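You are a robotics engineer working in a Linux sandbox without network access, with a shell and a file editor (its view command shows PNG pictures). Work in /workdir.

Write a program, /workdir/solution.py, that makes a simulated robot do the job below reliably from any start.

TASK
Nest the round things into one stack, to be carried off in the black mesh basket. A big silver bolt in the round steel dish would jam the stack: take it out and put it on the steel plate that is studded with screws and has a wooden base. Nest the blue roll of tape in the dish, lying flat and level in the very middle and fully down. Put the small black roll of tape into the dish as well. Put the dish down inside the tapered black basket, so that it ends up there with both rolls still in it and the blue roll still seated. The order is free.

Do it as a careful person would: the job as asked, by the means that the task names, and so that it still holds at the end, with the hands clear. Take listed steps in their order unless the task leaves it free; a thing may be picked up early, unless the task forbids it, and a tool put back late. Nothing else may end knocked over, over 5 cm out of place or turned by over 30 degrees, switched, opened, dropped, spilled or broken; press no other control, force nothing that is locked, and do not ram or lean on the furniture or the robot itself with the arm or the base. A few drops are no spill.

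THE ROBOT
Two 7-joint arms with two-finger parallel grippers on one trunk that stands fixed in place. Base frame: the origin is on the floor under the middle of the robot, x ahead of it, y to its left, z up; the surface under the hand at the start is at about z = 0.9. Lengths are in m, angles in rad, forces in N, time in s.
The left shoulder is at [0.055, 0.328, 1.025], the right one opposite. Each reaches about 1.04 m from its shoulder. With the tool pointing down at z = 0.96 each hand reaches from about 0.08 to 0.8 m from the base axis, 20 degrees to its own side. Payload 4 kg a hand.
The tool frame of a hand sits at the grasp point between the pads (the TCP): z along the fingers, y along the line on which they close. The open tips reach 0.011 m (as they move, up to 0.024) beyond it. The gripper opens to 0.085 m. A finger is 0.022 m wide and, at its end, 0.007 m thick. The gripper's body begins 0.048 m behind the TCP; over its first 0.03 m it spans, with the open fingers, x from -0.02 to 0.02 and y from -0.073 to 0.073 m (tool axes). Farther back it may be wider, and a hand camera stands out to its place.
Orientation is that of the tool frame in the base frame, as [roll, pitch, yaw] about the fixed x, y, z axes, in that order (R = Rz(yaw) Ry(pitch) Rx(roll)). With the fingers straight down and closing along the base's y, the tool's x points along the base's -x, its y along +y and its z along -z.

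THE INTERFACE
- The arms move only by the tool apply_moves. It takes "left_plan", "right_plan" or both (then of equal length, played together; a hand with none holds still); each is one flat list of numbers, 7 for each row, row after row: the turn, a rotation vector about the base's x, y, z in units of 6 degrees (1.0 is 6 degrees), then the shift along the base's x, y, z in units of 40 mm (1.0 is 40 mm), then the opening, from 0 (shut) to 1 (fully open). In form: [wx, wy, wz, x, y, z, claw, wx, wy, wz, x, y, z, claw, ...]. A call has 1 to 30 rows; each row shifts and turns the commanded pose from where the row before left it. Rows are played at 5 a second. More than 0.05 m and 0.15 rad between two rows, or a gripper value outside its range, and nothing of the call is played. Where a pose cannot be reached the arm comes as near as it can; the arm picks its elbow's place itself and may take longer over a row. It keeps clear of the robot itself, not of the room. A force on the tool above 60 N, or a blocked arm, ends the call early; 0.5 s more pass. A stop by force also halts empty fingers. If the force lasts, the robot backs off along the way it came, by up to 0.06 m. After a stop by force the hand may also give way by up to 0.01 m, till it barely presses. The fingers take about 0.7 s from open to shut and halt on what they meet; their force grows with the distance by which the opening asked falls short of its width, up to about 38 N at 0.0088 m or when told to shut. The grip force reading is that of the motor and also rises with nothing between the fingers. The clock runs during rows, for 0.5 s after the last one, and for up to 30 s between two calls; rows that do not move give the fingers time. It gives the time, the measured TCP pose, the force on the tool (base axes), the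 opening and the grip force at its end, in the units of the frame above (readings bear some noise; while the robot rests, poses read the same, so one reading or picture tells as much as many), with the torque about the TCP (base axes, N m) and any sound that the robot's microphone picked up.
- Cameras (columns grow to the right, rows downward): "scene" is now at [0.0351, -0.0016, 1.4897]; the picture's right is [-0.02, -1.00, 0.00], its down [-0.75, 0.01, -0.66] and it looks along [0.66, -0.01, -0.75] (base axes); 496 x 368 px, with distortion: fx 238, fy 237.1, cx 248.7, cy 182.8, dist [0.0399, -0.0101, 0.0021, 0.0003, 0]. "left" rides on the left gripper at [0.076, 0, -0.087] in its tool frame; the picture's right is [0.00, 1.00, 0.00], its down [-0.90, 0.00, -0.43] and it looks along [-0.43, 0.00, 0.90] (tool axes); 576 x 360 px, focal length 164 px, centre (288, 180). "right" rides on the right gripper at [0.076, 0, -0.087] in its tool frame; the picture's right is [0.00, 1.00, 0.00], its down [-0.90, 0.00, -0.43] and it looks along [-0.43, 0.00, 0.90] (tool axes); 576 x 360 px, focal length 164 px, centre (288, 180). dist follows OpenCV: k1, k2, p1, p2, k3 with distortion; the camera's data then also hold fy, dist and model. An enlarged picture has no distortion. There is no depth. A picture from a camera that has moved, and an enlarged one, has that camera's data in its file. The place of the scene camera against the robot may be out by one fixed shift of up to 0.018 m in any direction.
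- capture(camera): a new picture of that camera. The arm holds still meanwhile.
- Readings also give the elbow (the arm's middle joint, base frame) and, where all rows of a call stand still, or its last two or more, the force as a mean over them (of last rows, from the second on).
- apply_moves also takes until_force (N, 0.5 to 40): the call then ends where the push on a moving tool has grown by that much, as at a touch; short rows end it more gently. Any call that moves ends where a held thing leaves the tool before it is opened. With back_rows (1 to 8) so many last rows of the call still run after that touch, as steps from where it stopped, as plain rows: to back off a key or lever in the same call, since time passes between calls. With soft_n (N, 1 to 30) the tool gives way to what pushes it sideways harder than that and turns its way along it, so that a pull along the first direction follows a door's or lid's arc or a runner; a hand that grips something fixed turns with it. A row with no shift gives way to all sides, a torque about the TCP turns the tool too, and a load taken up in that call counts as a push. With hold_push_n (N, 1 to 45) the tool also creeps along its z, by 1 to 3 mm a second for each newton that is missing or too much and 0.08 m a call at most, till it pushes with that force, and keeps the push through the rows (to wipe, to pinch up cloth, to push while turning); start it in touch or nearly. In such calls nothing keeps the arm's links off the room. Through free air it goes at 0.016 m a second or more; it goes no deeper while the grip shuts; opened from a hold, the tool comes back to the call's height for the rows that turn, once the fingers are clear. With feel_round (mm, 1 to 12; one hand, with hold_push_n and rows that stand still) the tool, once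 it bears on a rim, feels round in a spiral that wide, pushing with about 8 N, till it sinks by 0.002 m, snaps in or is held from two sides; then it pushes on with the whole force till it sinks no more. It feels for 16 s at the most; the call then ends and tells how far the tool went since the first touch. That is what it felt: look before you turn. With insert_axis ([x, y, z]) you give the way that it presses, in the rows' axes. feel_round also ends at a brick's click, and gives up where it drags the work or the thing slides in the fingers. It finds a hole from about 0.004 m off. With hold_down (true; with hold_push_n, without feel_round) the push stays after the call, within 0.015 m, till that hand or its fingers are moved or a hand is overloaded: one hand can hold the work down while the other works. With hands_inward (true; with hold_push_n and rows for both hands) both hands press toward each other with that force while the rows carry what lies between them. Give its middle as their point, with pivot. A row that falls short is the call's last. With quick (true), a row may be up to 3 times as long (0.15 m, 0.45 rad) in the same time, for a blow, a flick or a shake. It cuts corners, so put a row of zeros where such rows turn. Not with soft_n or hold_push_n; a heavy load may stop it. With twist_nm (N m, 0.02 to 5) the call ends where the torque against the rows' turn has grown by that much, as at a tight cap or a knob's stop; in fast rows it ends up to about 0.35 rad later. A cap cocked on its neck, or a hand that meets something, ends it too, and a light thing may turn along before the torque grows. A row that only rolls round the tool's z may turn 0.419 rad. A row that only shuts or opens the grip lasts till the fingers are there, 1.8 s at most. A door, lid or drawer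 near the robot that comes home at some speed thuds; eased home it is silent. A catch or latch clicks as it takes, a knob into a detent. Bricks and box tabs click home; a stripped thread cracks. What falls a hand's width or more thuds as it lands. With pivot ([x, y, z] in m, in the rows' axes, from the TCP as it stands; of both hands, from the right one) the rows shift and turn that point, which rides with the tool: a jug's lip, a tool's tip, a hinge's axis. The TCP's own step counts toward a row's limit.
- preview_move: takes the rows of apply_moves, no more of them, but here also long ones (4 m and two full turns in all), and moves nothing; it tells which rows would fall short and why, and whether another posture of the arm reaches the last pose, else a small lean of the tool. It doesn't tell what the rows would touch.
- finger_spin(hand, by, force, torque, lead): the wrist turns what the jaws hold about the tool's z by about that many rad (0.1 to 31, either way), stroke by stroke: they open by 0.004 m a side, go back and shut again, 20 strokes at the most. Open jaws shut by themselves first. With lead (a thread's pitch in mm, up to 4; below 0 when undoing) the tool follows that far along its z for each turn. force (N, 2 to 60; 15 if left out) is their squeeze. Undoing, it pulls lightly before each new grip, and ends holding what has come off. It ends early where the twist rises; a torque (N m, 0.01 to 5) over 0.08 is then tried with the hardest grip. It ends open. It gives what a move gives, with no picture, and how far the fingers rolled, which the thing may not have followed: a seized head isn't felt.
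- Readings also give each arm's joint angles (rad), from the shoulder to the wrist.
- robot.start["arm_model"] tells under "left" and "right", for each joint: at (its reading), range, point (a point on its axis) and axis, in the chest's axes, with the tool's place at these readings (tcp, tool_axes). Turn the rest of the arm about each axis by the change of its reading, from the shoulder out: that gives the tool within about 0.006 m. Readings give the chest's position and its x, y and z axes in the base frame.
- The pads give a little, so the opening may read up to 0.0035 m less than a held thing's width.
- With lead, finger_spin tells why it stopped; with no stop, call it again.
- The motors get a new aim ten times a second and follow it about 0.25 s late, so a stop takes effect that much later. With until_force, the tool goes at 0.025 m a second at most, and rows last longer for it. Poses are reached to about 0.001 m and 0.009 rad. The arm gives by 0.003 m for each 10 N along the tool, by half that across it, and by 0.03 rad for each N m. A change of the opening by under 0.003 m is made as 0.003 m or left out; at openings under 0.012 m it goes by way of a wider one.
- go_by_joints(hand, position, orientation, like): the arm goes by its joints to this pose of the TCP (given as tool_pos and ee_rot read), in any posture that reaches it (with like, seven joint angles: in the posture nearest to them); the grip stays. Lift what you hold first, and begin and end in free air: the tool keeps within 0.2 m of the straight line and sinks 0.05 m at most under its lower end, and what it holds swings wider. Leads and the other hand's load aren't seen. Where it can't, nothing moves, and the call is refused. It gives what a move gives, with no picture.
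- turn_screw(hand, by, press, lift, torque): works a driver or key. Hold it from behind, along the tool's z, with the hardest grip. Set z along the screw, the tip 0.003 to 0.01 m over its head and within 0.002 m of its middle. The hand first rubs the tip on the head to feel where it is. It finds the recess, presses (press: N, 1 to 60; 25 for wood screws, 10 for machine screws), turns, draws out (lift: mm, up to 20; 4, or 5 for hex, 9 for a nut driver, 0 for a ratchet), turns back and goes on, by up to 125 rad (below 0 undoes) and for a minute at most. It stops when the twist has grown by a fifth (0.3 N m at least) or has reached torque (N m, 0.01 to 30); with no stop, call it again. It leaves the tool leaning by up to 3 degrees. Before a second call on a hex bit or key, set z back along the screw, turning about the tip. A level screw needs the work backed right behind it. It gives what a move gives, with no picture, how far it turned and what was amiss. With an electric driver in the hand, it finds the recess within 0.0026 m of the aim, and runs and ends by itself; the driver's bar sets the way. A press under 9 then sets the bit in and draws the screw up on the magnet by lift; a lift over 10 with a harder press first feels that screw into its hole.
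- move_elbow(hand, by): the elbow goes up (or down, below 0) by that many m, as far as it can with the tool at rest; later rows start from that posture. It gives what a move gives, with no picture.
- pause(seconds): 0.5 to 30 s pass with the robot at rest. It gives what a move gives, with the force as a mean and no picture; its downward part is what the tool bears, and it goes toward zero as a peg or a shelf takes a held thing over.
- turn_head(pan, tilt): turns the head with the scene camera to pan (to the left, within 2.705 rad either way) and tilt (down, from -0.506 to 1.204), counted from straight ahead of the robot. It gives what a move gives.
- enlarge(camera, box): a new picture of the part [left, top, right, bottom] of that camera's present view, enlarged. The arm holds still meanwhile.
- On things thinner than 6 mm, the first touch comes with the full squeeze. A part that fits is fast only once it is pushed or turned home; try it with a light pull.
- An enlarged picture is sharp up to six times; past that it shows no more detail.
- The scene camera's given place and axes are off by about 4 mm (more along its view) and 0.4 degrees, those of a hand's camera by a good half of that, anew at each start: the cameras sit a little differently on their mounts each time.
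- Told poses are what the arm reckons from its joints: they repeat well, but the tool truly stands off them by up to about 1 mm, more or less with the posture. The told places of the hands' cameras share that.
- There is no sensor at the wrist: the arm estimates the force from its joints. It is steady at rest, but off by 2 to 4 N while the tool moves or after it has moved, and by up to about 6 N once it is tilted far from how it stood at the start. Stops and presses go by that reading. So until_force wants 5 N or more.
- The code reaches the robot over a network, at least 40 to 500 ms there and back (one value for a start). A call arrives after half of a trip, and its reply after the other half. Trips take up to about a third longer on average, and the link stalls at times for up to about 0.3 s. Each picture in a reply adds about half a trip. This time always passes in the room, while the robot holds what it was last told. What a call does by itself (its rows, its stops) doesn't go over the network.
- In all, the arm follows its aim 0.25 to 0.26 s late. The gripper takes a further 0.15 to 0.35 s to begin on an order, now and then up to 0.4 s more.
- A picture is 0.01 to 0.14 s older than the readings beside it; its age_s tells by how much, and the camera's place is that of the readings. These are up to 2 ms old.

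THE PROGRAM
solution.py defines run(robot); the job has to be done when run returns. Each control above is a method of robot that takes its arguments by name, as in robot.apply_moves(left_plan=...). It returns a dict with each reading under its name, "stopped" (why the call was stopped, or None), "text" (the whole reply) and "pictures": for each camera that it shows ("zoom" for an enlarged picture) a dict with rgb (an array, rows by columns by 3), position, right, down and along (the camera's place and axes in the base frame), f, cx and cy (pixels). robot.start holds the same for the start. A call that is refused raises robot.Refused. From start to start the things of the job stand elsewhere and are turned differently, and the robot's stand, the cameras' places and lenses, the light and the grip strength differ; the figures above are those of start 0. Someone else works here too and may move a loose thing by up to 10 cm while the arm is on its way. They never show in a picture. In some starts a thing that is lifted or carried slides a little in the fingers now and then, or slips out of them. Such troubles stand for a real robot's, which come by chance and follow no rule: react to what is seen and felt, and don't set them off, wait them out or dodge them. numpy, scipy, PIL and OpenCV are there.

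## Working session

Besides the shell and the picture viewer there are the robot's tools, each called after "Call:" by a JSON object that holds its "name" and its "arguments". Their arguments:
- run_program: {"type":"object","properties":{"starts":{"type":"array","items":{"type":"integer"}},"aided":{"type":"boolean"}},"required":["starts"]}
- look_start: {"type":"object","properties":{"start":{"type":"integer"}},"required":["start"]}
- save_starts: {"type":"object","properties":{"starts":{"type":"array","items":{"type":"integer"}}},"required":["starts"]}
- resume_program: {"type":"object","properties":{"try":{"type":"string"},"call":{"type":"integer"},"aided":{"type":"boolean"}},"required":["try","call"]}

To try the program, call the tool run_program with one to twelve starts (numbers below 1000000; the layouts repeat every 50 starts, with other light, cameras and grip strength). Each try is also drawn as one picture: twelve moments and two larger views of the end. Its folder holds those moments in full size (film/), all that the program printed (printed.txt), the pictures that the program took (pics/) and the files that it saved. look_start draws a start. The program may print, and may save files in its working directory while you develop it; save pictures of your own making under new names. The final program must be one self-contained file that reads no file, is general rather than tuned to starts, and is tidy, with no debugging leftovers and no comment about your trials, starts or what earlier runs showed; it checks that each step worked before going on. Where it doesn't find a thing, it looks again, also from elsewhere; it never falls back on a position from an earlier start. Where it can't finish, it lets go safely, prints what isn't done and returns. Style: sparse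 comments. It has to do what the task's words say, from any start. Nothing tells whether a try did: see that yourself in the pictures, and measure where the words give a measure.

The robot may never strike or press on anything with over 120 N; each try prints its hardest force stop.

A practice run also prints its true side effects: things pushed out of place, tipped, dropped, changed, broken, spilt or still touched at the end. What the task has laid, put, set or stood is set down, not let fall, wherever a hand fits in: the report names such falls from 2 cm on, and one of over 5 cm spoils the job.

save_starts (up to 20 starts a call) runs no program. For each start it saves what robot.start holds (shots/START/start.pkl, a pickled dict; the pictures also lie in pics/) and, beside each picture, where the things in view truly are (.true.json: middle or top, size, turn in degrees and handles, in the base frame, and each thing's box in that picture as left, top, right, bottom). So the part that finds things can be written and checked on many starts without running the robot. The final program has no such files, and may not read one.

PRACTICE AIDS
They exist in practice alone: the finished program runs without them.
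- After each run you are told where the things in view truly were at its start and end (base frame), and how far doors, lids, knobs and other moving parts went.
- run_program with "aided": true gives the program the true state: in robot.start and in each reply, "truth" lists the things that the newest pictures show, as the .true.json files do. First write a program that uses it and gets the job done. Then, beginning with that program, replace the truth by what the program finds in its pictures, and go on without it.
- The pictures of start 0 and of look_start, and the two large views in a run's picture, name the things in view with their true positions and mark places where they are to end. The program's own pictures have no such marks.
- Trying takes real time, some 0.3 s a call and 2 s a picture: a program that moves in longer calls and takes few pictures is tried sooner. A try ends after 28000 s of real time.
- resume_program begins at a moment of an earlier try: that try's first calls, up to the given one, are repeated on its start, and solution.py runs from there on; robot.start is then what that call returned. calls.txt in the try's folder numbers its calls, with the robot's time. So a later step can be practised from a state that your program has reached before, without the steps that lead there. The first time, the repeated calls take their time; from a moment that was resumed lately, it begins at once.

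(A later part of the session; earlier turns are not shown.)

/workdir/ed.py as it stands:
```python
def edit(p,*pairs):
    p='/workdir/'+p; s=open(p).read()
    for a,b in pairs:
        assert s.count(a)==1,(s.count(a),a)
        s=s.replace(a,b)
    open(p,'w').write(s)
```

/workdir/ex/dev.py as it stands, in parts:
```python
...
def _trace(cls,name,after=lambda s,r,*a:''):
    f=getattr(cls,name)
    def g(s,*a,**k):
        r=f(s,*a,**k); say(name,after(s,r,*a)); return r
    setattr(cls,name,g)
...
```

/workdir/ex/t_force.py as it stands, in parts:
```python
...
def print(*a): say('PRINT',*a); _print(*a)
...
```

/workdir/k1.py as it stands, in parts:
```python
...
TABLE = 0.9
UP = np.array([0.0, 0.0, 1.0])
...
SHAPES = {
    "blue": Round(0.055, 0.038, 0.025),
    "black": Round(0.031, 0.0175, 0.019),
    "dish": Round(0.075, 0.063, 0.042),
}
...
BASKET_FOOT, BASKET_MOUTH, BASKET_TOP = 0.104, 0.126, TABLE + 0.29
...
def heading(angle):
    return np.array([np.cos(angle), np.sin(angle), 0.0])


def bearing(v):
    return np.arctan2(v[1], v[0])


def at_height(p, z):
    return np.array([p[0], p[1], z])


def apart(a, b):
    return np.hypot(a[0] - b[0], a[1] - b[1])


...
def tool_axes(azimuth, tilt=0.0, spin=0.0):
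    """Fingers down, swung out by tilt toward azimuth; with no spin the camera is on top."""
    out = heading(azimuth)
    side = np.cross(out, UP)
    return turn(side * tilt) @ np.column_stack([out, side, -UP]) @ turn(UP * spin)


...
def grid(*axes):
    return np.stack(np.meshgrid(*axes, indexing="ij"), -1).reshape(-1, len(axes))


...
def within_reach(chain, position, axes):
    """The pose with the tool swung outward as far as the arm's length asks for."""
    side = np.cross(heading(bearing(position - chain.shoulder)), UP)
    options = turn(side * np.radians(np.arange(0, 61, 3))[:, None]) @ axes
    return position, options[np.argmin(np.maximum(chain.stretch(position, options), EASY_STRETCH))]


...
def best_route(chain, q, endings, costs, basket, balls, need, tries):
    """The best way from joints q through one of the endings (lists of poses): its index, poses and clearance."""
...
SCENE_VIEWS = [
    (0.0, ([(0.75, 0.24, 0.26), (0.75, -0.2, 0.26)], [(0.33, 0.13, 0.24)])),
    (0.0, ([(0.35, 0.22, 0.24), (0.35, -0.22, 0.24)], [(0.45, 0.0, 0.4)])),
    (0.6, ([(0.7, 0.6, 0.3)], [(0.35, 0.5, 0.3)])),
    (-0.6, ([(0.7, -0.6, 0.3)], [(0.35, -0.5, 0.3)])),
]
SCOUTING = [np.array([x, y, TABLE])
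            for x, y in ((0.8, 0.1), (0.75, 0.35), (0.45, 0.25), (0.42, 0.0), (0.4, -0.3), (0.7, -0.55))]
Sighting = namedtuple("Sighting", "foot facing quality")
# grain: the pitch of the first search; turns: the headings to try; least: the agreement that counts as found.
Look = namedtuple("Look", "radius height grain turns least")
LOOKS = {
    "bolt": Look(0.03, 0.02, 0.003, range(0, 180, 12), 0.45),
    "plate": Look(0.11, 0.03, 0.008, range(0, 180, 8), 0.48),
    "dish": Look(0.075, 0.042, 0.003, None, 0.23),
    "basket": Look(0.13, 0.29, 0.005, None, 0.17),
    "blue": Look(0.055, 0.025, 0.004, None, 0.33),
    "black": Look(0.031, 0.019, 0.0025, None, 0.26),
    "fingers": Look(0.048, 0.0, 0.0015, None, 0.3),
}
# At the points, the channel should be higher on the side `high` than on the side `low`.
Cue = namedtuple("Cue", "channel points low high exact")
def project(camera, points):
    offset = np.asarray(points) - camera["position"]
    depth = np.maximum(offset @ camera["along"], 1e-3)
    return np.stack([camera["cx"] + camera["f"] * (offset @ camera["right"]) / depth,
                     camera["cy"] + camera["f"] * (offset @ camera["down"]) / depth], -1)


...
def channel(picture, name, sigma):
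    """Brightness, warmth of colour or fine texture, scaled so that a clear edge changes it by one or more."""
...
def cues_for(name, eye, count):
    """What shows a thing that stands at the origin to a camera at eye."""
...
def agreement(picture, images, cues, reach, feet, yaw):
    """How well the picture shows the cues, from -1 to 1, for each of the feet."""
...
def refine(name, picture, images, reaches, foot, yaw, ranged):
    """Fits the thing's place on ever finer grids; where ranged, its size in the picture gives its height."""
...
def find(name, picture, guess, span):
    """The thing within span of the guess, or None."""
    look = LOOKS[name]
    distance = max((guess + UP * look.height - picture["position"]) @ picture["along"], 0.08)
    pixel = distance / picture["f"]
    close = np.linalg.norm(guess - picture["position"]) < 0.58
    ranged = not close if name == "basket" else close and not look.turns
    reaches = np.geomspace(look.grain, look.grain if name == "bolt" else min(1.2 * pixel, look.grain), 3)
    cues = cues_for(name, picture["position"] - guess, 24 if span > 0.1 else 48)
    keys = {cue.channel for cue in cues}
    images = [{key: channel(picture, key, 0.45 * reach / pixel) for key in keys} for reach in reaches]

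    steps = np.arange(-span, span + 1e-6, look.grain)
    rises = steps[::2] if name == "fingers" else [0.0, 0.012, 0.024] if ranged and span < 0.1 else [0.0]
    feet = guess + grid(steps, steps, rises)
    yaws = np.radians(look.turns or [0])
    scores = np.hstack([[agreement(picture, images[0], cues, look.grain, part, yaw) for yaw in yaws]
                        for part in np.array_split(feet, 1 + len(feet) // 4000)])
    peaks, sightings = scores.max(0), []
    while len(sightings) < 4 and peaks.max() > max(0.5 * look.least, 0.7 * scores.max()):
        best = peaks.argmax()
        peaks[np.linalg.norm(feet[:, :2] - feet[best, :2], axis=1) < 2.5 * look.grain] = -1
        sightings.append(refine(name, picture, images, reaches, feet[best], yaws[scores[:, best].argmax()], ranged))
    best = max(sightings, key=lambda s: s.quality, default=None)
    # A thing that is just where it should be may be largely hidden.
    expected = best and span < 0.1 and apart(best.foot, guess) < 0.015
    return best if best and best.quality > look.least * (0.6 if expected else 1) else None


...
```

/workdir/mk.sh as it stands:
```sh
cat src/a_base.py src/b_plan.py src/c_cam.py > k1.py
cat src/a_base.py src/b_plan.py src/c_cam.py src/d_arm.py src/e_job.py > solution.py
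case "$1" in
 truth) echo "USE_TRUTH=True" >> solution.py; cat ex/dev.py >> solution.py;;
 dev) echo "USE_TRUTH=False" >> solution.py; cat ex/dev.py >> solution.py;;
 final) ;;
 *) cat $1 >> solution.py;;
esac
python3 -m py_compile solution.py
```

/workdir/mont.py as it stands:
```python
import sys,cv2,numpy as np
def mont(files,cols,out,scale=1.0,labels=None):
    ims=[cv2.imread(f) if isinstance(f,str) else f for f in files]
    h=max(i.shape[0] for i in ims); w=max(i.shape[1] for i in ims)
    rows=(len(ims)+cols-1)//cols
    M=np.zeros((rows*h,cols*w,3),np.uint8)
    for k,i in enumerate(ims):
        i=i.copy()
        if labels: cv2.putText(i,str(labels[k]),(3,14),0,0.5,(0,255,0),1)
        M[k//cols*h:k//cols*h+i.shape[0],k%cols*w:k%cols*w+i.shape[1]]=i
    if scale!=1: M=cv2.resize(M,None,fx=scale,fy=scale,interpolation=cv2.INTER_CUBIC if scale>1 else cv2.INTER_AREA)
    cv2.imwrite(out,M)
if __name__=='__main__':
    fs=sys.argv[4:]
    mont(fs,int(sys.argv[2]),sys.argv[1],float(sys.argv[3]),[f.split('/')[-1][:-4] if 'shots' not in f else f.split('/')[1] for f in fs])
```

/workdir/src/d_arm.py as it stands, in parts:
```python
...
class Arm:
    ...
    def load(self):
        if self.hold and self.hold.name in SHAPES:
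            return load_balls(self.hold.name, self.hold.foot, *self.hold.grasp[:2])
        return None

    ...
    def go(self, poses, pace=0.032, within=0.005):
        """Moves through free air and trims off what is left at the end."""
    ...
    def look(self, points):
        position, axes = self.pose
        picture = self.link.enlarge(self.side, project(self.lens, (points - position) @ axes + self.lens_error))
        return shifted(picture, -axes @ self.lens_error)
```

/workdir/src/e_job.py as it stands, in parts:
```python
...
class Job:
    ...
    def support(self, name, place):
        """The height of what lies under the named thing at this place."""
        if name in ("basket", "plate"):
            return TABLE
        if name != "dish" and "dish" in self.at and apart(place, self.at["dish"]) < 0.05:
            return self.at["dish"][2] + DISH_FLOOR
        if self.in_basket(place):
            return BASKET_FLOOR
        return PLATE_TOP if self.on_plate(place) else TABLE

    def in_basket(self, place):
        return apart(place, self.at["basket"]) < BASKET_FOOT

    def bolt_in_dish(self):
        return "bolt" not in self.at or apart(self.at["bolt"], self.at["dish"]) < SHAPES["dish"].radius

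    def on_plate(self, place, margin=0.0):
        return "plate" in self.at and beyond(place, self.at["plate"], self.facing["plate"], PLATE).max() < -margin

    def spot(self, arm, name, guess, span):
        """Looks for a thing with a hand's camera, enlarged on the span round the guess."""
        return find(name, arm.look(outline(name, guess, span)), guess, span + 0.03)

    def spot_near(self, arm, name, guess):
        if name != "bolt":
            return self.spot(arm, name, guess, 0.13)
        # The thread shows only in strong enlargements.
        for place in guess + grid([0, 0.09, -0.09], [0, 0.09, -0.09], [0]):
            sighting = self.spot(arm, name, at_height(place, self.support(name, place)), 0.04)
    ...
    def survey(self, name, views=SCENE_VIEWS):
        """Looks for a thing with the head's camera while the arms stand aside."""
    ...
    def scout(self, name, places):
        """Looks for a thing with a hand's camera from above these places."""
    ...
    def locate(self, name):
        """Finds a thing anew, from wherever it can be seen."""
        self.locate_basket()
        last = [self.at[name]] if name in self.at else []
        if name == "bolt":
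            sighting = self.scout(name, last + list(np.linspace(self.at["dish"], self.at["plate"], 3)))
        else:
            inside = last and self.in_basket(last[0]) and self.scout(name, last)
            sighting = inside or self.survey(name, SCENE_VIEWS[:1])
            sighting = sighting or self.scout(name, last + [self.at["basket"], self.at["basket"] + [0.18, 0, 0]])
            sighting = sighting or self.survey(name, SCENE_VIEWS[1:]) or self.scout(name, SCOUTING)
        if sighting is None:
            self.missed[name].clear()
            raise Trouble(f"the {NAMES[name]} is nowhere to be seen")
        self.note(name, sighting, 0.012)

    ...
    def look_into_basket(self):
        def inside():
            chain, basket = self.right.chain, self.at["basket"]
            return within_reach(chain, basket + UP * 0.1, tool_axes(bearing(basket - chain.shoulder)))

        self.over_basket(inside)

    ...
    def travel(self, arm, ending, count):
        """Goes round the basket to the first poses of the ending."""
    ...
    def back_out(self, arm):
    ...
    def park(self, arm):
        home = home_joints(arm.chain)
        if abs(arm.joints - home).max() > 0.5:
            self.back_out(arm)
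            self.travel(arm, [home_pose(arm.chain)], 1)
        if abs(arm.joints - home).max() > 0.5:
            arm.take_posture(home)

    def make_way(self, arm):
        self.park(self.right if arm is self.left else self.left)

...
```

View /workdir/runs/027_start167/film.png

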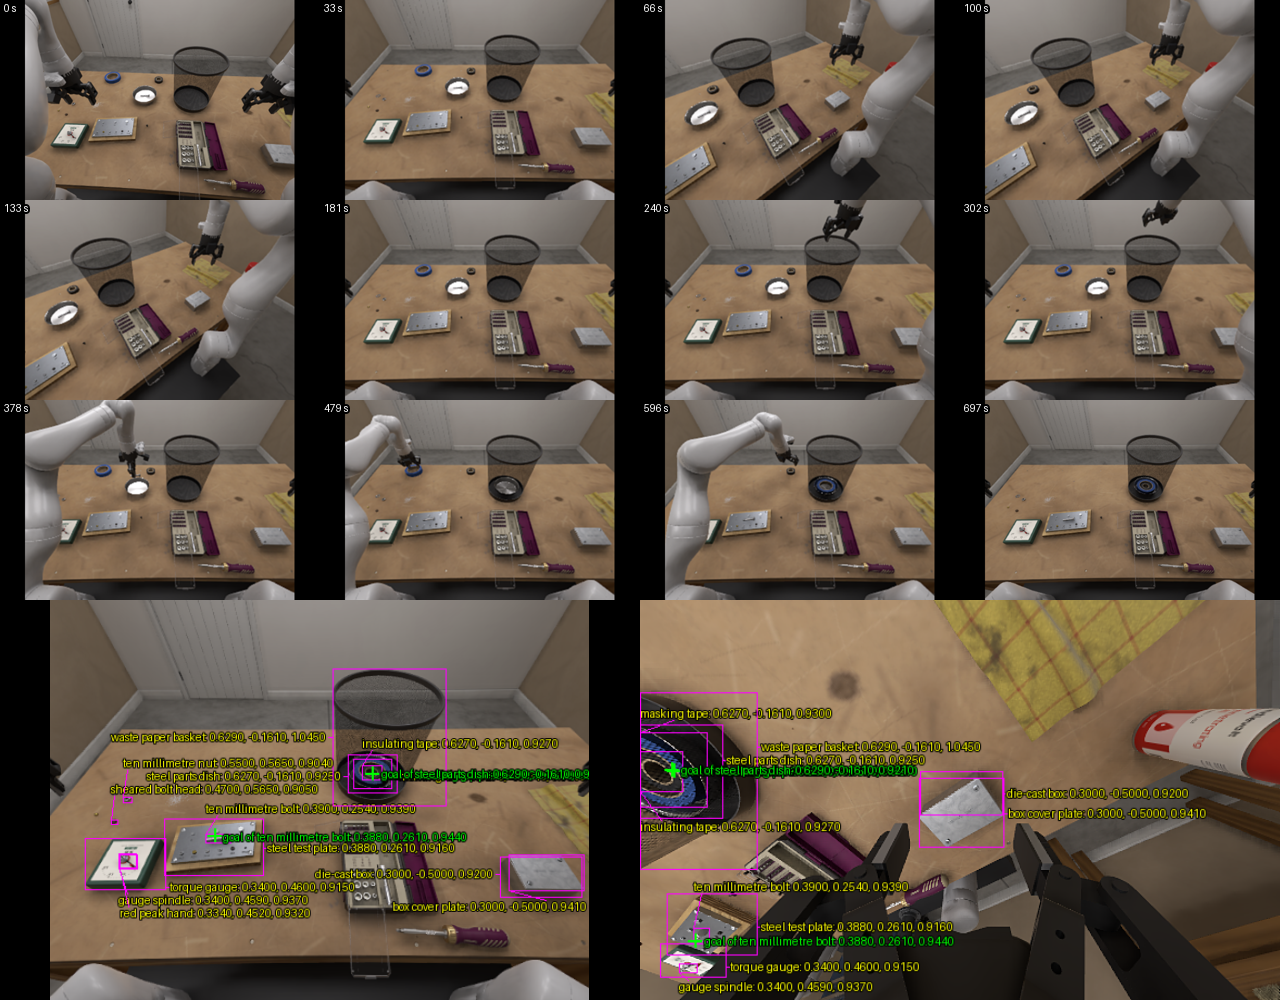

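```bash
cd /workdir && cat lg.py; ls runs | tr '\n' ' ' | cut -c1-1500; echo; du -sh runs; df -h /workdir | tail -1; for r in runs/02[1-7]*; do grep -h " dish S" $r/trace.txt 2>/dev/null| head -1 | awk -v r=$r '{for(i=1;i<=NF;i++) if($i=="|") printf "%s:%s ", substr(r,15), $(i-1)}'; done; echo; for n in blue black plate basket; do echo $n; for r in runs/02[1-7]*; do grep -h " $n S" $r/trace.txt 2>/dev/null| head -1 | awk '{for(i=1;i<=NF;i++) if($i=="|") print $(i-1)}'; done | sort -n | head -8 | tr '\n' ' '; echo; done
```

```text
import pickle,sys,cv2,numpy as np
from mont import mont
def load(run): return pickle.load(open(f'runs/{run}/log.pkl','rb'))
if __name__=='__main__':
    out,cols,scale=sys.argv[1],int(sys.argv[2]),float(sys.argv[3]); ims=[];lab=[]
    for a in sys.argv[4:]:
        run,idx=a.split(':'); L=load(run)
        for i in idx.split(','):
            e=L[int(i)]; ims.append(e['pic']['rgb'][...,::-1]); lab.append(f"{run[4:]} {i} {e['name']}")
    mont(ims,cols,out,scale,lab)
003_start0 004_start0 005_start6 006_start0 007_start0 008_start0 009_start0 010_start0 011_start0 012_start0 013_start1 014_start1 015_start1 016_start0 016_start15 016_start19 016_start2 016_start27 016_start3 017_start0 018_start0 018_start4 019_start10 019_start11 019_start5 019_start7 019_start8 019_start9 020_start12 020_start13 021_start14 021_start15 021_start16 021_start17 021_start18 021_start19 021_start20 021_start21 022_start15 023_start15 024_start22 024_start23 024_start24 024_start25 024_start26 024_start27 024_start28 024_start29 025_start22 025_start25 026_start30 026_start31 026_start32 026_start33 026_start34 026_start35 026_start36 026_start37 026_start38 026_start39 027_start104 027_start150 027_start158 027_start167 027_start51 027_start52 027_start53 027_start56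 027_start62 027_start63 

3.6G	runs
/dev/vda        252G  5.1G   77G   7% /
14:0.39 15:0.37 16:0.41 17:0.39 18:0.4 19:0.39 20:0.4 21:0.37 22:0.41 23:0.42 24:0.39 25:0.39 26:0.31 27:0.33 28:0.39 29:0.4 22:0.41 25:0.39 30:0.37 31:0.41 32:0.32 33:0.4 34:0.42 35:0.37 36:0.4 37:0.28 38:0.4 39:0.38 104:0.41 150:0.33 158:0.38 167:0.23 51:0.32 52:0.4 53:0.39 56:0.4 62:0.38 63:0.33 
blue
0.8 0.8 0.8 0.8 0.81 0.81 0.81 0.81 
black
0.29 0.34 0.35 0.37 0.38 0.39 0.4 0.41 
plate
0.71 0.72 0.72 0.72 0.73 0.74 0.74 0.74 
basket
0.53 0.53 0.53 0.54 0.54 0.55 0.55 0.56 
```

```bash
cd /workdir && cat > ds.py <<'E'
import pickle,glob,numpy as np,os,sys
HH={'bolt':.009,'plate':.016,'blue':.0125,'black':.0095,'dish':.021,'basket':.145}
out=[]
for r in sorted(glob.glob('runs/019*')+glob.glob('runs/02[01456789]*')+glob.glob('runs/03*')):
    if not os.path.exists(r+'/log.pkl'): continue
    L=pickle.load(open(r+'/log.pkl','rb')); seen=set()
    for i,e in enumerate(L):
        if e['name'] in('dish','black') and 'hand' not in e['pic']:
            t=e['pic']['truth'].get(e['name'])
            key=(e['name'],tuple(np.round(e['guess'],2)),t and tuple(np.round(t['centre'],2)))
            if key in seen: continue
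            seen.add(key)
            out.append(dict(e,run=r[5:],i=i,true=t and np.array(t['centre'])-[0,0,HH[e['name']]]))
pickle.dump(out,open('scene_ds.pkl','wb')); print(len(out))
E
python3 ds.py && python3 - <<'E'
import pickle,numpy as np,cv2
from k1 import *
from mont import mont
D=pickle.load(open('scene_ds.pkl','rb'))
P=[e for e in D if e['name']=='dish' and e['found'] and e['true'] is not None]
P.sort(key=lambda e:e['found'][2]); ims=[];lab=[]
for e in P[:9]+P[-3:]:
    c=project(e['pic'],e['true']+UP*.03).astype(int); im=e['pic']['rgb']
    x0,y0=max(c[0]-75,0),max(c[1]-55,0); cr=im[y0:y0+110,x0:x0+150,::-1]
    cr=cv2.copyMakeBorder(cr,0,110-cr.shape[0],0,150-cr.shape[1],cv2.BORDER_CONSTANT)
    ims.append(cv2.resize(cr,None,fx=2,fy=2,interpolation=cv2.INTER_CUBIC)); lab.append(f"{e['run'][9:]} {e['found'][2]:.2f}")
mont(ims,4,'v/dishq.png',1,lab)
E
ls v/dishq.png
```

```text
240
v/dishq.png
```

View /workdir/v/dishq.png

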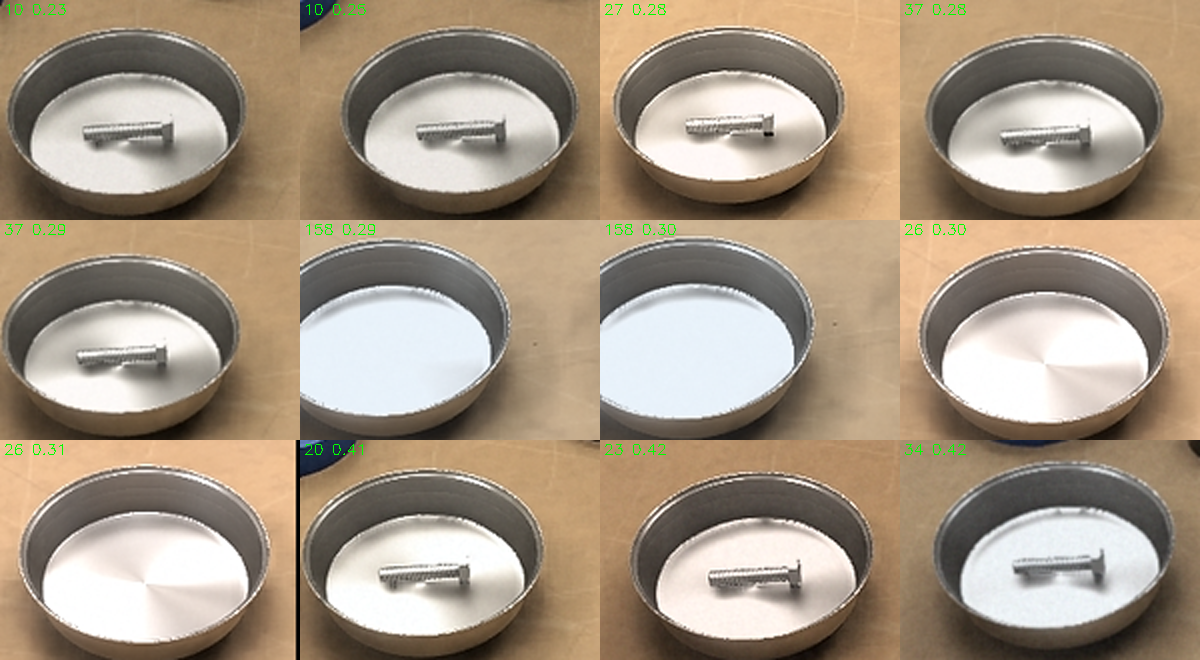

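```bash
cd /workdir && cat > t10.py <<'E'
import pickle,numpy as np,cv2
from k1 import *
import k1
np.set_printoptions(precision=2,suppress=True,linewidth=150)
D=pickle.load(open('scene_ds.pkl','rb'))
P=[e for e in D if e['name']=='dish' and e['found'] and e['true'] is not None]
P.sort(key=lambda e:e['found'][2])
for e in P[:8]+P[-3:]:
    p=e['pic']; look=LOOKS['dish']; guess=e['guess']
    pixel=((guess+UP*look.height-p['position'])@p['along'])/p['f']
    reaches=np.geomspace(look.grain,min(1.2*pixel,look.grain),3)
    images=[{k:channel(p,k,.45*r/pixel) for k in('light','warm')} for r in reaches]
    foot=e['found'][0]; cues=cues_for('dish',p['position']-foot,72)
    s=refine('dish',p,images,reaches,foot,0,True)
    print(e['run'],reaches*1e3,np.array([[agreement(p,images[l],[c],reaches[l],foot[None],0)[0] for c in cues] for l in(1,)]),'ranged',round(float(s.quality),2),(s.foot-e['true'])*1e3)
E
python3 t10.py
```

```text
019_start10 [3.   2.19 1.6 ] [[-0.02  0.28  0.26  0.41  0.24]] ranged 0.39 [ 3.61 -4.7  -9.78]
019_start10 [3.   2.2  1.62] [[-0.02  0.27  0.26  0.46  0.27]] ranged 0.39 [  4.77  -4.87 -10.64]
024_start27 [3.   2.21 1.62] [[0.13 0.17 0.1  0.42 0.58]] ranged 0.37 [ 16.66   0.17 -18.33]
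026_start37 [3.   2.19 1.59] [[0.13 0.18 0.06 0.45 0.6 ]] ranged 0.35 [  7.31   3.44 -17.37]
026_start37 [3.   2.19 1.59] [[0.14 0.19 0.08 0.41 0.6 ]] ranged 0.34 [  7.35   3.53 -17.37]
027_start158 [3.   2.19 1.6 ] [[0.11 0.28 0.16 0.43 0.45]] ranged 0.29 [ 18.49   1.83 -24.7 ]
027_start158 [3.   2.19 1.6 ] [[0.1  0.31 0.18 0.43 0.47]] ranged 0.3 [ 0.92  0.18 -3.74]
024_start26 [3.   2.2  1.62] [[0.11 0.21 0.12 0.46 0.58]] ranged 0.35 [  3.2    3.71 -14.26]
021_start20 [3.   2.2  1.61] [[0.15 0.37 0.29 0.58 0.67]] ranged 0.41 [-3.14 -1.74 -3.75]
024_start23 [3.   2.19 1.6 ] [[0.18 0.37 0.21 0.64 0.68]] ranged 0.42 [-9.44 -2.08 -1.27]
026_start34 [3.   2.2  1.61] [[0.07 0.41 0.31 0.61 0.71]] ranged 0.42 [ 2.18 -2.25 -2.1 ]
```

```bash
cd /workdir && cat > t11.py <<'E'
import pickle,numpy as np,cv2,glob,os
from k1 import *
np.set_printoptions(precision=1,suppress=True,linewidth=150)
rows=[]
for r in sorted(glob.glob('runs/019*')+glob.glob('runs/02[1467]*')):
    L=pickle.load(open(r+'/log.pkl','rb'))
    bs=[e for e in L if e['name']=='basket' and e['found']]
    k=next(i for i,e in enumerate(bs) if 'hand' in e['pic'] and 'hand' not in bs[i+1]['pic'])
    near,far=bs[k]['found'][0],bs[k+1]
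    eye=far['pic']['position']+near-far['found'][0]
    res=[(near-far['found'][0])[2]*1e3]
    for name in('dish','black'):
        es=[e for e in L if e['name']==name and 'hand' not in e['pic'] and e['found'] and name in e['pic']['truth']]
        if not es: res+=[np.nan]*4; continue
        e=es[0]; t=np.array(e['pic']['truth'][name]['centre'])
        s=find(name,dict(e['pic'],position=eye),e['guess'],e['span'])
        res+=[e['found'][2]*100,s.quality*100 if s else 0,apart(e['found'][0],t)*1e3,apart(s.foot,t)*1e3 if s else np.nan]
    rows.append(res)
    if res[1]<34 or res[2]<36 or res[5]<36 or res[6]<36: print(r[5:],np.array(res))
rows=np.array(rows); print('min',np.nanmin(rows,0),'\nmean',np.nanmean(rows,0),'\nmax',np.nanmax(rows,0))
E
python3 t11.py
```

```text
019_start10 [20.5 24.9 31.   6.5 11.9 45.4 43.5 13.6 10.1]
019_start11 [17.6 39.6 32.3  8.9  3.6 52.3 52.6 13.2  6. ]
019_start7 [ 7.2 37.7 33.8  8.6 14.  43.1 45.2 11.2  8.7]
019_start9 [15.7 40.4 32.9  4.8  7.6 37.5 41.   9.7  6.4]
021_start15 [12.9 37.3 33.5  5.4 10.9 47.4 48.  10.2  5.6]
021_start16 [18.7 40.6 35.   4.2  8.5 50.5 51.4  9.1  4.4]
021_start17 [13.6 39.2 33.7  4.   8.  49.6 47.3  8.8  6.5]
021_start18 [13.4 39.9 34.8  7.2 11.3 28.9 35.9 10.3  8.9]
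021_start19 [17.9 38.7 33.8  5.   9.  40.8 47.1 10.2  5.9]
021_start20 [13.8 40.4 31.4  7.8 13.1 42.6 44.2 13.  10.3]
021_start21 [15.4 37.  34.9  2.5 10.  34.  35.4  7.4  5.9]
024_start24 [11.4 39.3 34.6 10.9 16.6 45.5 46.8 14.3  9.5]
024_start25 [20.9 38.8 34.8 11.7 15.1 52.6 52.1 16.1  9.3]
024_start26 [ 2.6 31.4 34.  14.7 14.6 36.9 37.1 11.8 11.5]
024_start27 [11.4 32.8 37.5  1.3  6.6 42.7 43.7  6.3  2.4]
024_start28 [18.8 38.9 35.2  8.1 12.4 46.5 44.7 15.2  8.3]
024_start29 [15.2 40.1 33.4  6.4  5.9 50.2 48.6 10.6  7.2]
026_start30 [ 8.  36.5 32.6  4.3 10.  37.9 43.   6.7  8.6]
026_start32 [19.2 32.  29.6  4.   4.4 45.2 43.7  9.2  4.3]
026_start33 [19.2 39.7 33.4  8.5 11.  50.1 47.4 13.9 10.6]
026_start34 [18.1 42.2 35.1  2.8  5.3 52.1 51.   5.4  4.5]
026_start37 [ 2.1 28.2 30.3 15.4 14.8 40.2 41.4 11.8 11.1]
026_start38 [13.5 40.1 33.   8.1  6.4 48.5 49.9 10.1  8.5]
026_start39 [ 9.2 37.5 34.8  2.1  6.7 49.3 48.2  8.   5.9]
027_start150 [21.9 33.2 37.2 13.7 17.1 49.7 46.  17.1 14.9]
027_start158 [11.5 37.9 33.2  3.6  8.6 48.4 48.6  9.4  5.3]
027_start167 [24.  23.3 33.2  6.5  9.5 50.7 50.3 13.1  7.6]
027_start51 [ 9.6 32.2 36.1  3.9 10.7 48.8 48.9  7.2  7.3]
027_start53 [19.6 38.7 35.7 10.3 14.9 49.1 47.5 15.2 12.1]
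027_start62 [ 9.7 38.3 31.1  5.  10.4 35.4 31.7  9.2  6.6]
027_start63 [11.1 33.2 34.6  4.7 13.  46.8 47.2  7.9 10.7]
min [ 2.1 23.3 29.6  1.3  3.6 28.9 31.7  5.4  2.4] 
mean [14.6 37.3 34.7  6.5 10.6 45.8 46.2 10.6  8.1] 
max [24.  42.2 39.  15.4 17.6 53.5 53.  17.1 14.9]
```

```bash
cd /workdir && cat > t12.py <<'E'
import pickle,numpy as np,cv2,sys
from k1 import *
np.set_printoptions(precision=2,suppress=True,linewidth=150)
D=pickle.load(open('scene_ds.pkl','rb'))
def cands(name,picture,guess,span,true):
    look=LOOKS[name]; pixel=max((guess+UP*look.height-picture["position"])@picture["along"],.08)/picture['f']
    reaches=np.geomspace(look.grain,min(1.2*pixel,look.grain),3)
    cues=cues_for(name,picture["position"]-guess,24)
    images=[{k:channel(picture,k,.45*r/pixel) for k in {c.channel for c in cues}} for r in reaches]
    steps=np.arange(-span,span+1e-6,look.grain); feet=guess+grid(steps,steps,[0.])
    sc=np.hstack([agreement(picture,images[0],cues,look.grain,p,0) for p in np.array_split(feet,1+len(feet)//4000)])
    near=np.linalg.norm(feet[:,:2]-true[:2],axis=1)<.035 if true is not None else np.zeros(len(feet),bool)
    far=np.linalg.norm(feet[:,:2]-true[:2],axis=1)>.06 if true is not None else ~near
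    out=[]
    for m in(near,far):
        if m is near and (true is None or abs(true-guess)[:2].max()>span-.01 or true[2]>.902): out+=[np.nan]*3; continue
        pk=np.where(m,sc,-1); res=[]
        top=pk.max()
        for _ in range(3):
            b=pk.argmax(); pk[np.linalg.norm(feet[:,:2]-feet[b,:2],axis=1)<2.5*look.grain]=-1
            res.append([refine(name,picture,images,reaches,feet[b],0,rg).quality for rg in(False,True)])
        out+=[top,*np.max(res,0)]
    return out
for name in('dish','black'):
    E=[e for e in D if e['name']==name]
    R=np.array([cands(name,e['pic'],e['guess'],e['span'],e['true']) for e in E])
    print(name,len(R))
    for j,l in enumerate(['coarse','fixed','ranged']):
        print(l,'true low',np.sort(R[:,j])[:8],'false high',np.sort(R[:,3+j])[::-1][:8])
    print([(E[i]['run'],E[i]['i']) for i in np.argsort(R[:,2])[:4]],[(E[i]['run'],E[i]['i']) for i in np.argsort(-R[:,5])[:4]])
E
time python3 t12.py
```

```text
dish 116
coarse true low [0.31 0.31 0.32 0.32 0.32 0.32 0.33 0.33] false high [0.22 0.18 0.18 0.18 0.18 0.18 0.18 0.18]
fixed true low [0.23 0.24 0.25 0.29 0.3  0.31 0.31 0.31] false high [0.18 0.17 0.16 0.16 0.16 0.16 0.15 0.15]
ranged true low [0.33 0.34 0.34 0.34 0.35 0.35 0.35 0.35] false high [0.26 0.25 0.24 0.23 0.23 0.23 0.23 0.23]
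[('026_start32', 12), ('020_start13', 109), ('027_start63', 12), ('027_start63', 13)] [('026_start31', 13), ('021_start18', 13), ('026_start33', 13), ('021_start14', 13)]
black 124
coarse true low [0.35 0.39 0.39 0.41 0.41 0.41 0.41 0.43] false high [0.22 0.22 0.22 0.21 0.21 0.21 0.21 0.21]
fixed true low [0.34 0.34 0.35 0.36 0.36 0.37 0.38 0.39] false high [0.22 0.22 0.21 0.21 0.2  0.2  0.2  0.19]
ranged true low [0.2  0.21 0.21 0.23 0.24 0.26 0.27 0.28] false high [0.37 0.37 0.37 0.37 0.37 0.36 0.35 0.35]
[('021_start21', 48), ('021_start21', 49), ('021_start18', 53), ('027_start62', 45)] [('021_start15', 74), ('021_start15', 88), ('021_start15', 80), ('027_start158', 96)]
real	0m45.550s
user	0m45.440s
sys	0m3.:00s
```

```bash
cd /workdir && awk '$1>30 && $1<135' runs/027_start167/trace.txt | grep -vE "basket S|plate S" | cut -c1-90; cat > t13.py <<'E'
import pickle,numpy as np,glob,collections
np.set_printoptions(precision=3,suppress=True,linewidth=150)
HH={'bolt':.009,'plate':.016,'blue':.0125,'black':.0095,'dish':.021,'basket':.145}
Q=collections.defaultdict(list); miss=[]
for r in sorted(glob.glob('runs/02[1456789]*')+glob.glob('runs/03*')):
    for i,e in enumerate(pickle.load(open(r+'/log.pkl','rb'))):
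        if 'hand' not in e['pic']: continue
        t=e['pic']['truth'].get(e['name']); n=e['name']
        if e['found']:
            err=np.linalg.norm((e['found'][0]-t['centre'])[:2]) if t else 1
            Q[n,err<.02].append((e['found'][2],e['found'][0][2]-e['guess'][2],r[5:],i))
        elif t and abs(t['centre']-e['guess'])[:2].max()<e['span']+.015: miss.append((r[5:],i,n))
for k,v in sorted(Q.items()):
    q=np.array([x[:2] for x in v]); print(k,len(v),'q',np.sort(q[:,0])[:6],'dz',q[:,1].min().round(3),q[:,1].max().round(3),'' if k[1] else [x[2:] for x in v][:5])
print(miss)
E
python3 t13.py
```

```text
  40.1 find 14 basket H [ 0.631  -0.1499  0.9   ] 0.5 | err [1.  0.1 0. ] 0
  40.1 find 15 dish H None None | err [0.63, 0.14, 0.921] 0
  43.0 find 16 dish H None None | err [0.63, 0.14, 0.921] 0
  58.8 find 21 dish H None None | err [0.63, 0.14, 0.921] 0
  62.3 find 22 dish H None None | err [0.63, 0.14, 0.921] 0
  65.9 find 23 dish H None None | err [0.63, 0.14, 0.921] 0
  65.9 PRINT Setback: there is no way for the right arm
  74.9 find 31 basket H [ 0.6311 -0.1498  0.9   ] 0.5 | err [1.1 0.2 0. ] 0
  74.9 find 32 dish H None None | err [0.63, 0.14, 0.921] 0
  77.9 find 33 dish H None None | err [0.63, 0.14, 0.921] 0
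  92.4 find 38 dish H None None | err [0.63, 0.14, 0.921] 0
  96.0 find 39 dish H None None | err [0.63, 0.14, 0.921] 0
  99.6 find 40 dish H None None | err [0.63, 0.14, 0.921] 0
  99.6 PRINT Setback: there is no way for the right arm
 108.4 find 48 basket H [ 0.6308 -0.1501  0.9   ] 0.5 | err [ 0.8 -0.1  0. ] 0
 108.4 find 49 dish H None None | err [0.63, 0.14, 0.921] 0
 111.3 find 50 dish H None None | err [0.63, 0.14, 0.921] 0
 125.9 find 55 dish H None None | err [0.63, 0.14, 0.921] 0
 129.5 find 56 dish H None None | err [0.63, 0.14, 0.921] 0
 133.1 find 57 dish H None None | err [0.63, 0.14, 0.921] 0
 133.1 PRINT Setback: there is no way for the left arm
('basket', np.True_) 214 q [0.117 0.129 0.13  0.132 0.143 0.15 ] dz 0.0 0.0 
('black', np.True_) 282 q [0.314 0.329 0.352 0.368 0.393 0.399] dz -0.011 0.013 
('blue', np.True_) 457 q [0.275 0.283 0.288 0.29  0.303 0.31 ] dz -0.013 0.012 
('bolt', np.True_) 238 q [0.272 0.312 0.395 0.423 0.43  0.434] dz 0.0 0.0 
('dish', np.False_) 3 q [0.289 0.31  0.312] dz 0.083 0.083 [('027_start167', 66), ('027_start167', 94), ('027_start167', 129)]
('dish', np.True_) 285 q [0.331 0.335 0.346 0.349 0.349 0.351] dz -0.004 0.004 
('plate', np.True_) 62 q [0.576 0.58  0.58  0.589 0.59  0.59 ] dz 0.0 0.0 
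[('026_start33', 19, 'bolt'), ('027_start56', 50, 'black')]
```

```bash
cd /workdir && python3 - <<'E'
import pickle,numpy as np,glob
B=[]
for r in sorted(glob.glob('runs/02[14567]*')):
    for i,e in enumerate(pickle.load(open(r+'/log.pkl','rb'))):
        if 'hand' in e['pic'] and e['name']=='basket' and e['found']: B.append((round(float(e['found'][2]),2),r[5:],i,e['held']))
B.sort(); print(B[:6]); print('dish-held',np.percentile([b[0] for b in B if b[3]=='dish'],[0,10,50,90]), 'other',min(b[0] for b in B if b[3]!='dish'))
open('args.txt','w').write(' '.join(f'{b[1]}:{b[2]}' for b in B[:4]))
E
python3 lg.py v/low.png 3 0.7 $(cat args.txt) 026_start33:19 027_start56:50 && ls v/low.png; grep -E "find (4[7-9]|5[0-6]) " runs/027_start56/trace.txt | cut -c1-100; grep -E "find (1[4-9]|2[0-9]) bolt" runs/026_start33/trace.txt | cut -c1-100
```

```text
[(0.12, '021_start20', 24, 'dish'), (0.13, '026_start38', 25, 'dish'), (0.13, '026_start39', 49, 'dish'), (0.13, '027_start63', 24, 'dish'), (0.14, '026_start30', 30, 'dish'), (0.15, '021_start15', 35, 'dish')]
dish-held [0.12  0.137 0.19  0.243] other 0.26
v/low.png
 293.1 find 47 black S [ 0.8088 -0.074   0.9   ] 0.53 | err [-7.2  2.   0.5] 0
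 304.9 find 48 black H [ 0.817  -0.0763  0.8976] 0.75 | err [ 1.  -0.3 -1.9] 0
 310.6 find 49 black H None None | err [0.816, 0.023, 0.909] 0
 310.6 find 50 black H None None | err [0.816, 0.023, 0.909] 0
 322.6 find 52 basket S [ 0.6507 -0.2973  0.8868] 0.58 | err [ 14.7  -6.3 -13.2] 0
 322.6 find 53 black S [0.8093 0.0236 0.9   ] 0.53 | err [-6.7  0.6  0.5] 0
 322.6 find 54 black S [0.809  0.0236 0.9   ] 0.53 | err [-7.   0.6  0.5] 0
 332.1 find 55 black H [0.8169 0.0226 0.8981] 0.75 | err [ 0.9 -0.4 -1.4] 0
 335.7 find 56 black H [0.817  0.0228 0.8978] 0.76 | err [ 1.  -0.2 -1.7] 0
  45.7 find 14 bolt H [0.6296 0.0967 0.914 ] 0.77 | err [-0.4  6.7  0. ] 0
  48.8 find 15 bolt H [0.6294 0.0964 0.914 ] 0.76 | err [-0.6  6.4  0. ] 0
  53.9 find 16 bolt H [0.6296 0.0969 0.914 ] 0.72 | err [-0.4  6.9  0. ] 0
  82.2 find 19 bolt H None None | err [0.279, 0.048, 0.939] 0
  96.6 find 25 bolt H [0.2782 0.0527 0.93  ] 0.43 | err [-0.8  4.7  0. ] 0
```

View /workdir/v/low.png

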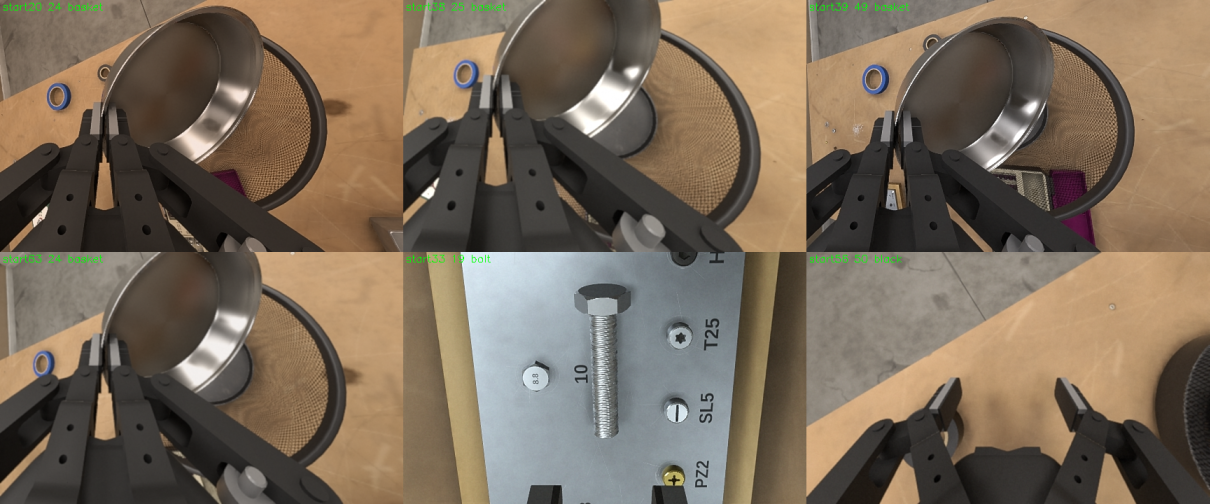

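```bash
cd /workdir && cat > t14.py <<'E'
import pickle,numpy as np,glob
import k1
from k1 import *
np.set_printoptions(precision=2,suppress=True,linewidth=150)
k1.LOOKS['basket']=k1.LOOKS['basket']._replace(least=.05)
E=[]
for r in sorted(glob.glob('runs/02[14567]*')):
    E+=[e for e in pickle.load(open(r+'/log.pkl','rb')) if 'hand' in e['pic'] and e['name']=='basket' and e['found'] and e['held']=='dish']
rng=np.random.default_rng(0); R=[]
for e in E:
    for _ in range(8):
        g=e['found'][0]+heading(rng.uniform(0,6.3))*rng.uniform(.03,.1)
        s=find('basket',e['pic'],g,.06)
        if s: R.append((s.quality,apart(s.foot,e['found'][0]),apart(s.foot,g)))
R=np.array(R); bad=R[:,1]>.01
print(len(E),len(R),'bad',bad.sum(),'bad q',np.sort(R[bad,0])[::-1][:12],'bad&expected',np.sort(R[bad&(R[:,2]<.015),0])[::-1][:8])
E
python3 t14.py
```

```text
38 302 bad 99 bad q [0.14 0.14 0.13 0.13 0.13 0.13 0.13 0.13 0.13 0.12 0.12 0.12] bad&expected [0.08]
```

```bash
cd /workdir && python3 - <<'E'
from ed import edit
edit('src/c_cam.py',
('''SCOUTING = [np.array([x, y, TABLE])
            for x, y in ((0.8, 0.1), (0.75, 0.35), (0.45, 0.25), (0.42, 0.0), (0.4, -0.3), (0.7, -0.55))]
''','''SCOUTING = [np.array([x, y, TABLE]) for x, y in product((0.63, 0.86, 0.38), (0.1, 0.38, -0.2, -0.5))]
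'''),
('''# grain: the pitch of the first search; turns: the headings to try; least: the agreement that counts as found.
Look = namedtuple("Look", "radius height grain turns least")
LOOKS = {
    "bolt": Look(0.03, 0.02, 0.003, range(0, 180, 12), 0.45),
    "plate": Look(0.11, 0.03, 0.008, range(0, 180, 8), 0.48),
    "dish": Look(0.075, 0.042, 0.003, None, 0.23),
    "basket": Look(0.13, 0.29, 0.005, None, 0.17),
    "blue": Look(0.055, 0.025, 0.004, None, 0.33),
    "black": Look(0.031, 0.019, 0.0025, None, 0.26),
    "fingers": Look(0.048, 0.0, 0.0015, None, 0.3),
}
''','''# grain: the pitch of the first search; turns: the headings to try; least: the agreement that counts as found;
# faint: the same for a thing that is just where it should be, and may be largely hidden.
Look = namedtuple("Look", "radius height grain turns least faint")
LOOKS = {
    "bolt": Look(0.03, 0.02, 0.003, range(0, 180, 12), 0.45, 0.25),
    "plate": Look(0.11, 0.03, 0.008, range(0, 180, 8), 0.48, 0.29),
    "dish": Look(0.075, 0.042, 0.003, None, 0.24, 0.15),
    "basket": Look(0.13, 0.29, 0.005, None, 0.17, 0.08),
    "blue": Look(0.055, 0.025, 0.004, None, 0.33, 0.19),
    "black": Look(0.031, 0.019, 0.0025, None, 0.26, 0.16),
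    "fingers": Look(0.048, 0.0, 0.0015, None, 0.3, 0.18),
}
'''),
('''    reaches = np.geomspace(look.grain, look.grain if name == "bolt" else min(1.2 * pixel, look.grain), 3)
''','''    rough = name == "bolt" or (name in SHAPES and not close)
    reaches = np.geomspace(look.grain, look.grain if rough else min(1.2 * pixel, look.grain), 3)
'''),
('''    best = max(sightings, key=lambda s: s.quality, default=None)
    # A thing that is just where it should be may be largely hidden.
    expected = best and span < 0.1 and apart(best.foot, guess) < 0.015
    return best if best and best.quality > look.least * (0.6 if expected else 1) else None
''','''    best = max((s for s in sightings if abs(s.foot[2] - guess[2]) < 0.055), key=lambda s: s.quality, default=None)
    expected = best and span < 0.1 and apart(best.foot, guess) < 0.015
    return best if best and best.quality > (look.faint if expected else look.least) else None
'''))
edit('src/e_job.py',
('''            if self.in_basket(place):
                self.look_into_basket()
            else:
                azimuth = bearing(place - arm.chain.shoulder)
                height = BASKET_TOP + 0.06 if apart(place, self.at["basket"]) < 0.27 else TABLE + 0.19
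                position = at_height(place - heading(azimuth) * 0.07, height)
                self.make_way(arm)
                self.back_out(arm)
                self.travel(arm, [within_reach(arm.chain, position, tool_axes(azimuth))], 1)
            sighting = self.spot_near(arm, name, at_height(place, self.support(name, place)))
            if sighting:
                return sighting
        return None
''','''            if self.in_basket(place):
                self.look_into_basket()
            elif not self.hover(arm, place):
                continue
            sighting = self.spot_near(arm, name, at_height(place, self.support(name, place)))
            if sighting:
                return sighting
        return None

    def hover(self, arm, place):
        """Brings a hand's camera over the place, if there is a way."""
        self.make_way(arm)
        self.back_out(arm)
        azimuth = bearing(place - arm.chain.shoulder)
        height = BASKET_TOP + 0.06 if apart(place, self.at["basket"]) < 0.27 else TABLE + 0.19
        position = at_height(place - heading(azimuth) * 0.07, height)
        endings = [[within_reach(arm.chain, position, tool_axes(azimuth, tilt))] for tilt in (0.0, 0.3, 0.6)]
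        found = best_route(arm.chain, arm.joints, endings, [0.0, 0.3, 0.6], self.at["basket"], arm.balls, 0.006, 30)
        if found:
            arm.go(found[1])
        return found is not None
'''),
('''            sighting = sighting or self.scout(name, last + [self.at["basket"], self.at["basket"] + [0.18, 0, 0]])
            sighting = sighting or self.survey(name, SCENE_VIEWS[1:]) or self.scout(name, SCOUTING)
''','''            sighting = sighting or self.scout(name, last + [self.at["basket"], self.at["basket"] + [0.18, 0, 0]])
            sighting = sighting or self.survey(name, SCENE_VIEWS[1:])
            sighting = sighting or self.scout(name, [place for place in SCOUTING if not self.in_basket(place)])
'''))
E
sh mk.sh dev; cat > t15.py <<'E'
import pickle,numpy as np
import k1
from k1 import *
np.set_printoptions(precision=2,suppress=True,linewidth=150)
D=pickle.load(open('scene_ds.pkl','rb'))
for name in('dish','black'):
    k1.LOOKS[name]=k1.LOOKS[name]._replace(least=.05); T=[];F=[];err=[]
    for e in D:
        if e['name']!=name: continue
        s=find(name,e['pic'],e['guess'],e['span']); t=e['true']
        inside=t is not None and abs(t-e['guess'])[:2].max()<e['span']-.01 and t[2]<.902
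        if inside: T.append(s.quality if s and apart(s.foot,t)<.035 else 0); err.append(apart(s.foot,t))
        elif s and (t is None or apart(s.foot,t)>.06): F.append(s.quality)
    print(name,len(T),np.sort(T)[:8],len(F),np.sort(F)[::-1][:8],'err',np.max(err).round(4),np.mean(err).round(4))
E
python3 t15.py
```

```text
dish 74 [0.29 0.29 0.3  0.31 0.31 0.31 0.31 0.32] 40 [0.17 0.17 0.17 0.17 0.17 0.16 0.16 0.16] err 0.0127 0.0047
black 74 [0.39 0.39 0.41 0.41 0.41 0.45 0.45 0.46] 32 [0.18 0.17 0.17 0.17 0.16 0.16 0.16 0.16] err 0.0174 0.0101
```

```bash
cd /workdir && sed -i 's/"dish": Look(0.075, 0.042, 0.003, None, 0.24, 0.15)/"dish": Look(0.075, 0.042, 0.003, None, 0.23, 0.15)/' src/c_cam.py && { echo "USE_TRUTH=False"; cat ex/dev.py; cat <<'E'
_survey=Job.survey
Job.survey=lambda s,name,views=SCENE_VIEWS: _survey(s,name,views) if name in('basket','plate') else ([s.park(a) for a in s.arms] and None)
_trace(Job,'hover',lambda s,r,arm,p:f"{arm.side} {p} {r}")
E
} > ex/t_blind.py && sh mk.sh ex/t_blind.py
```

```text
(no output)
```

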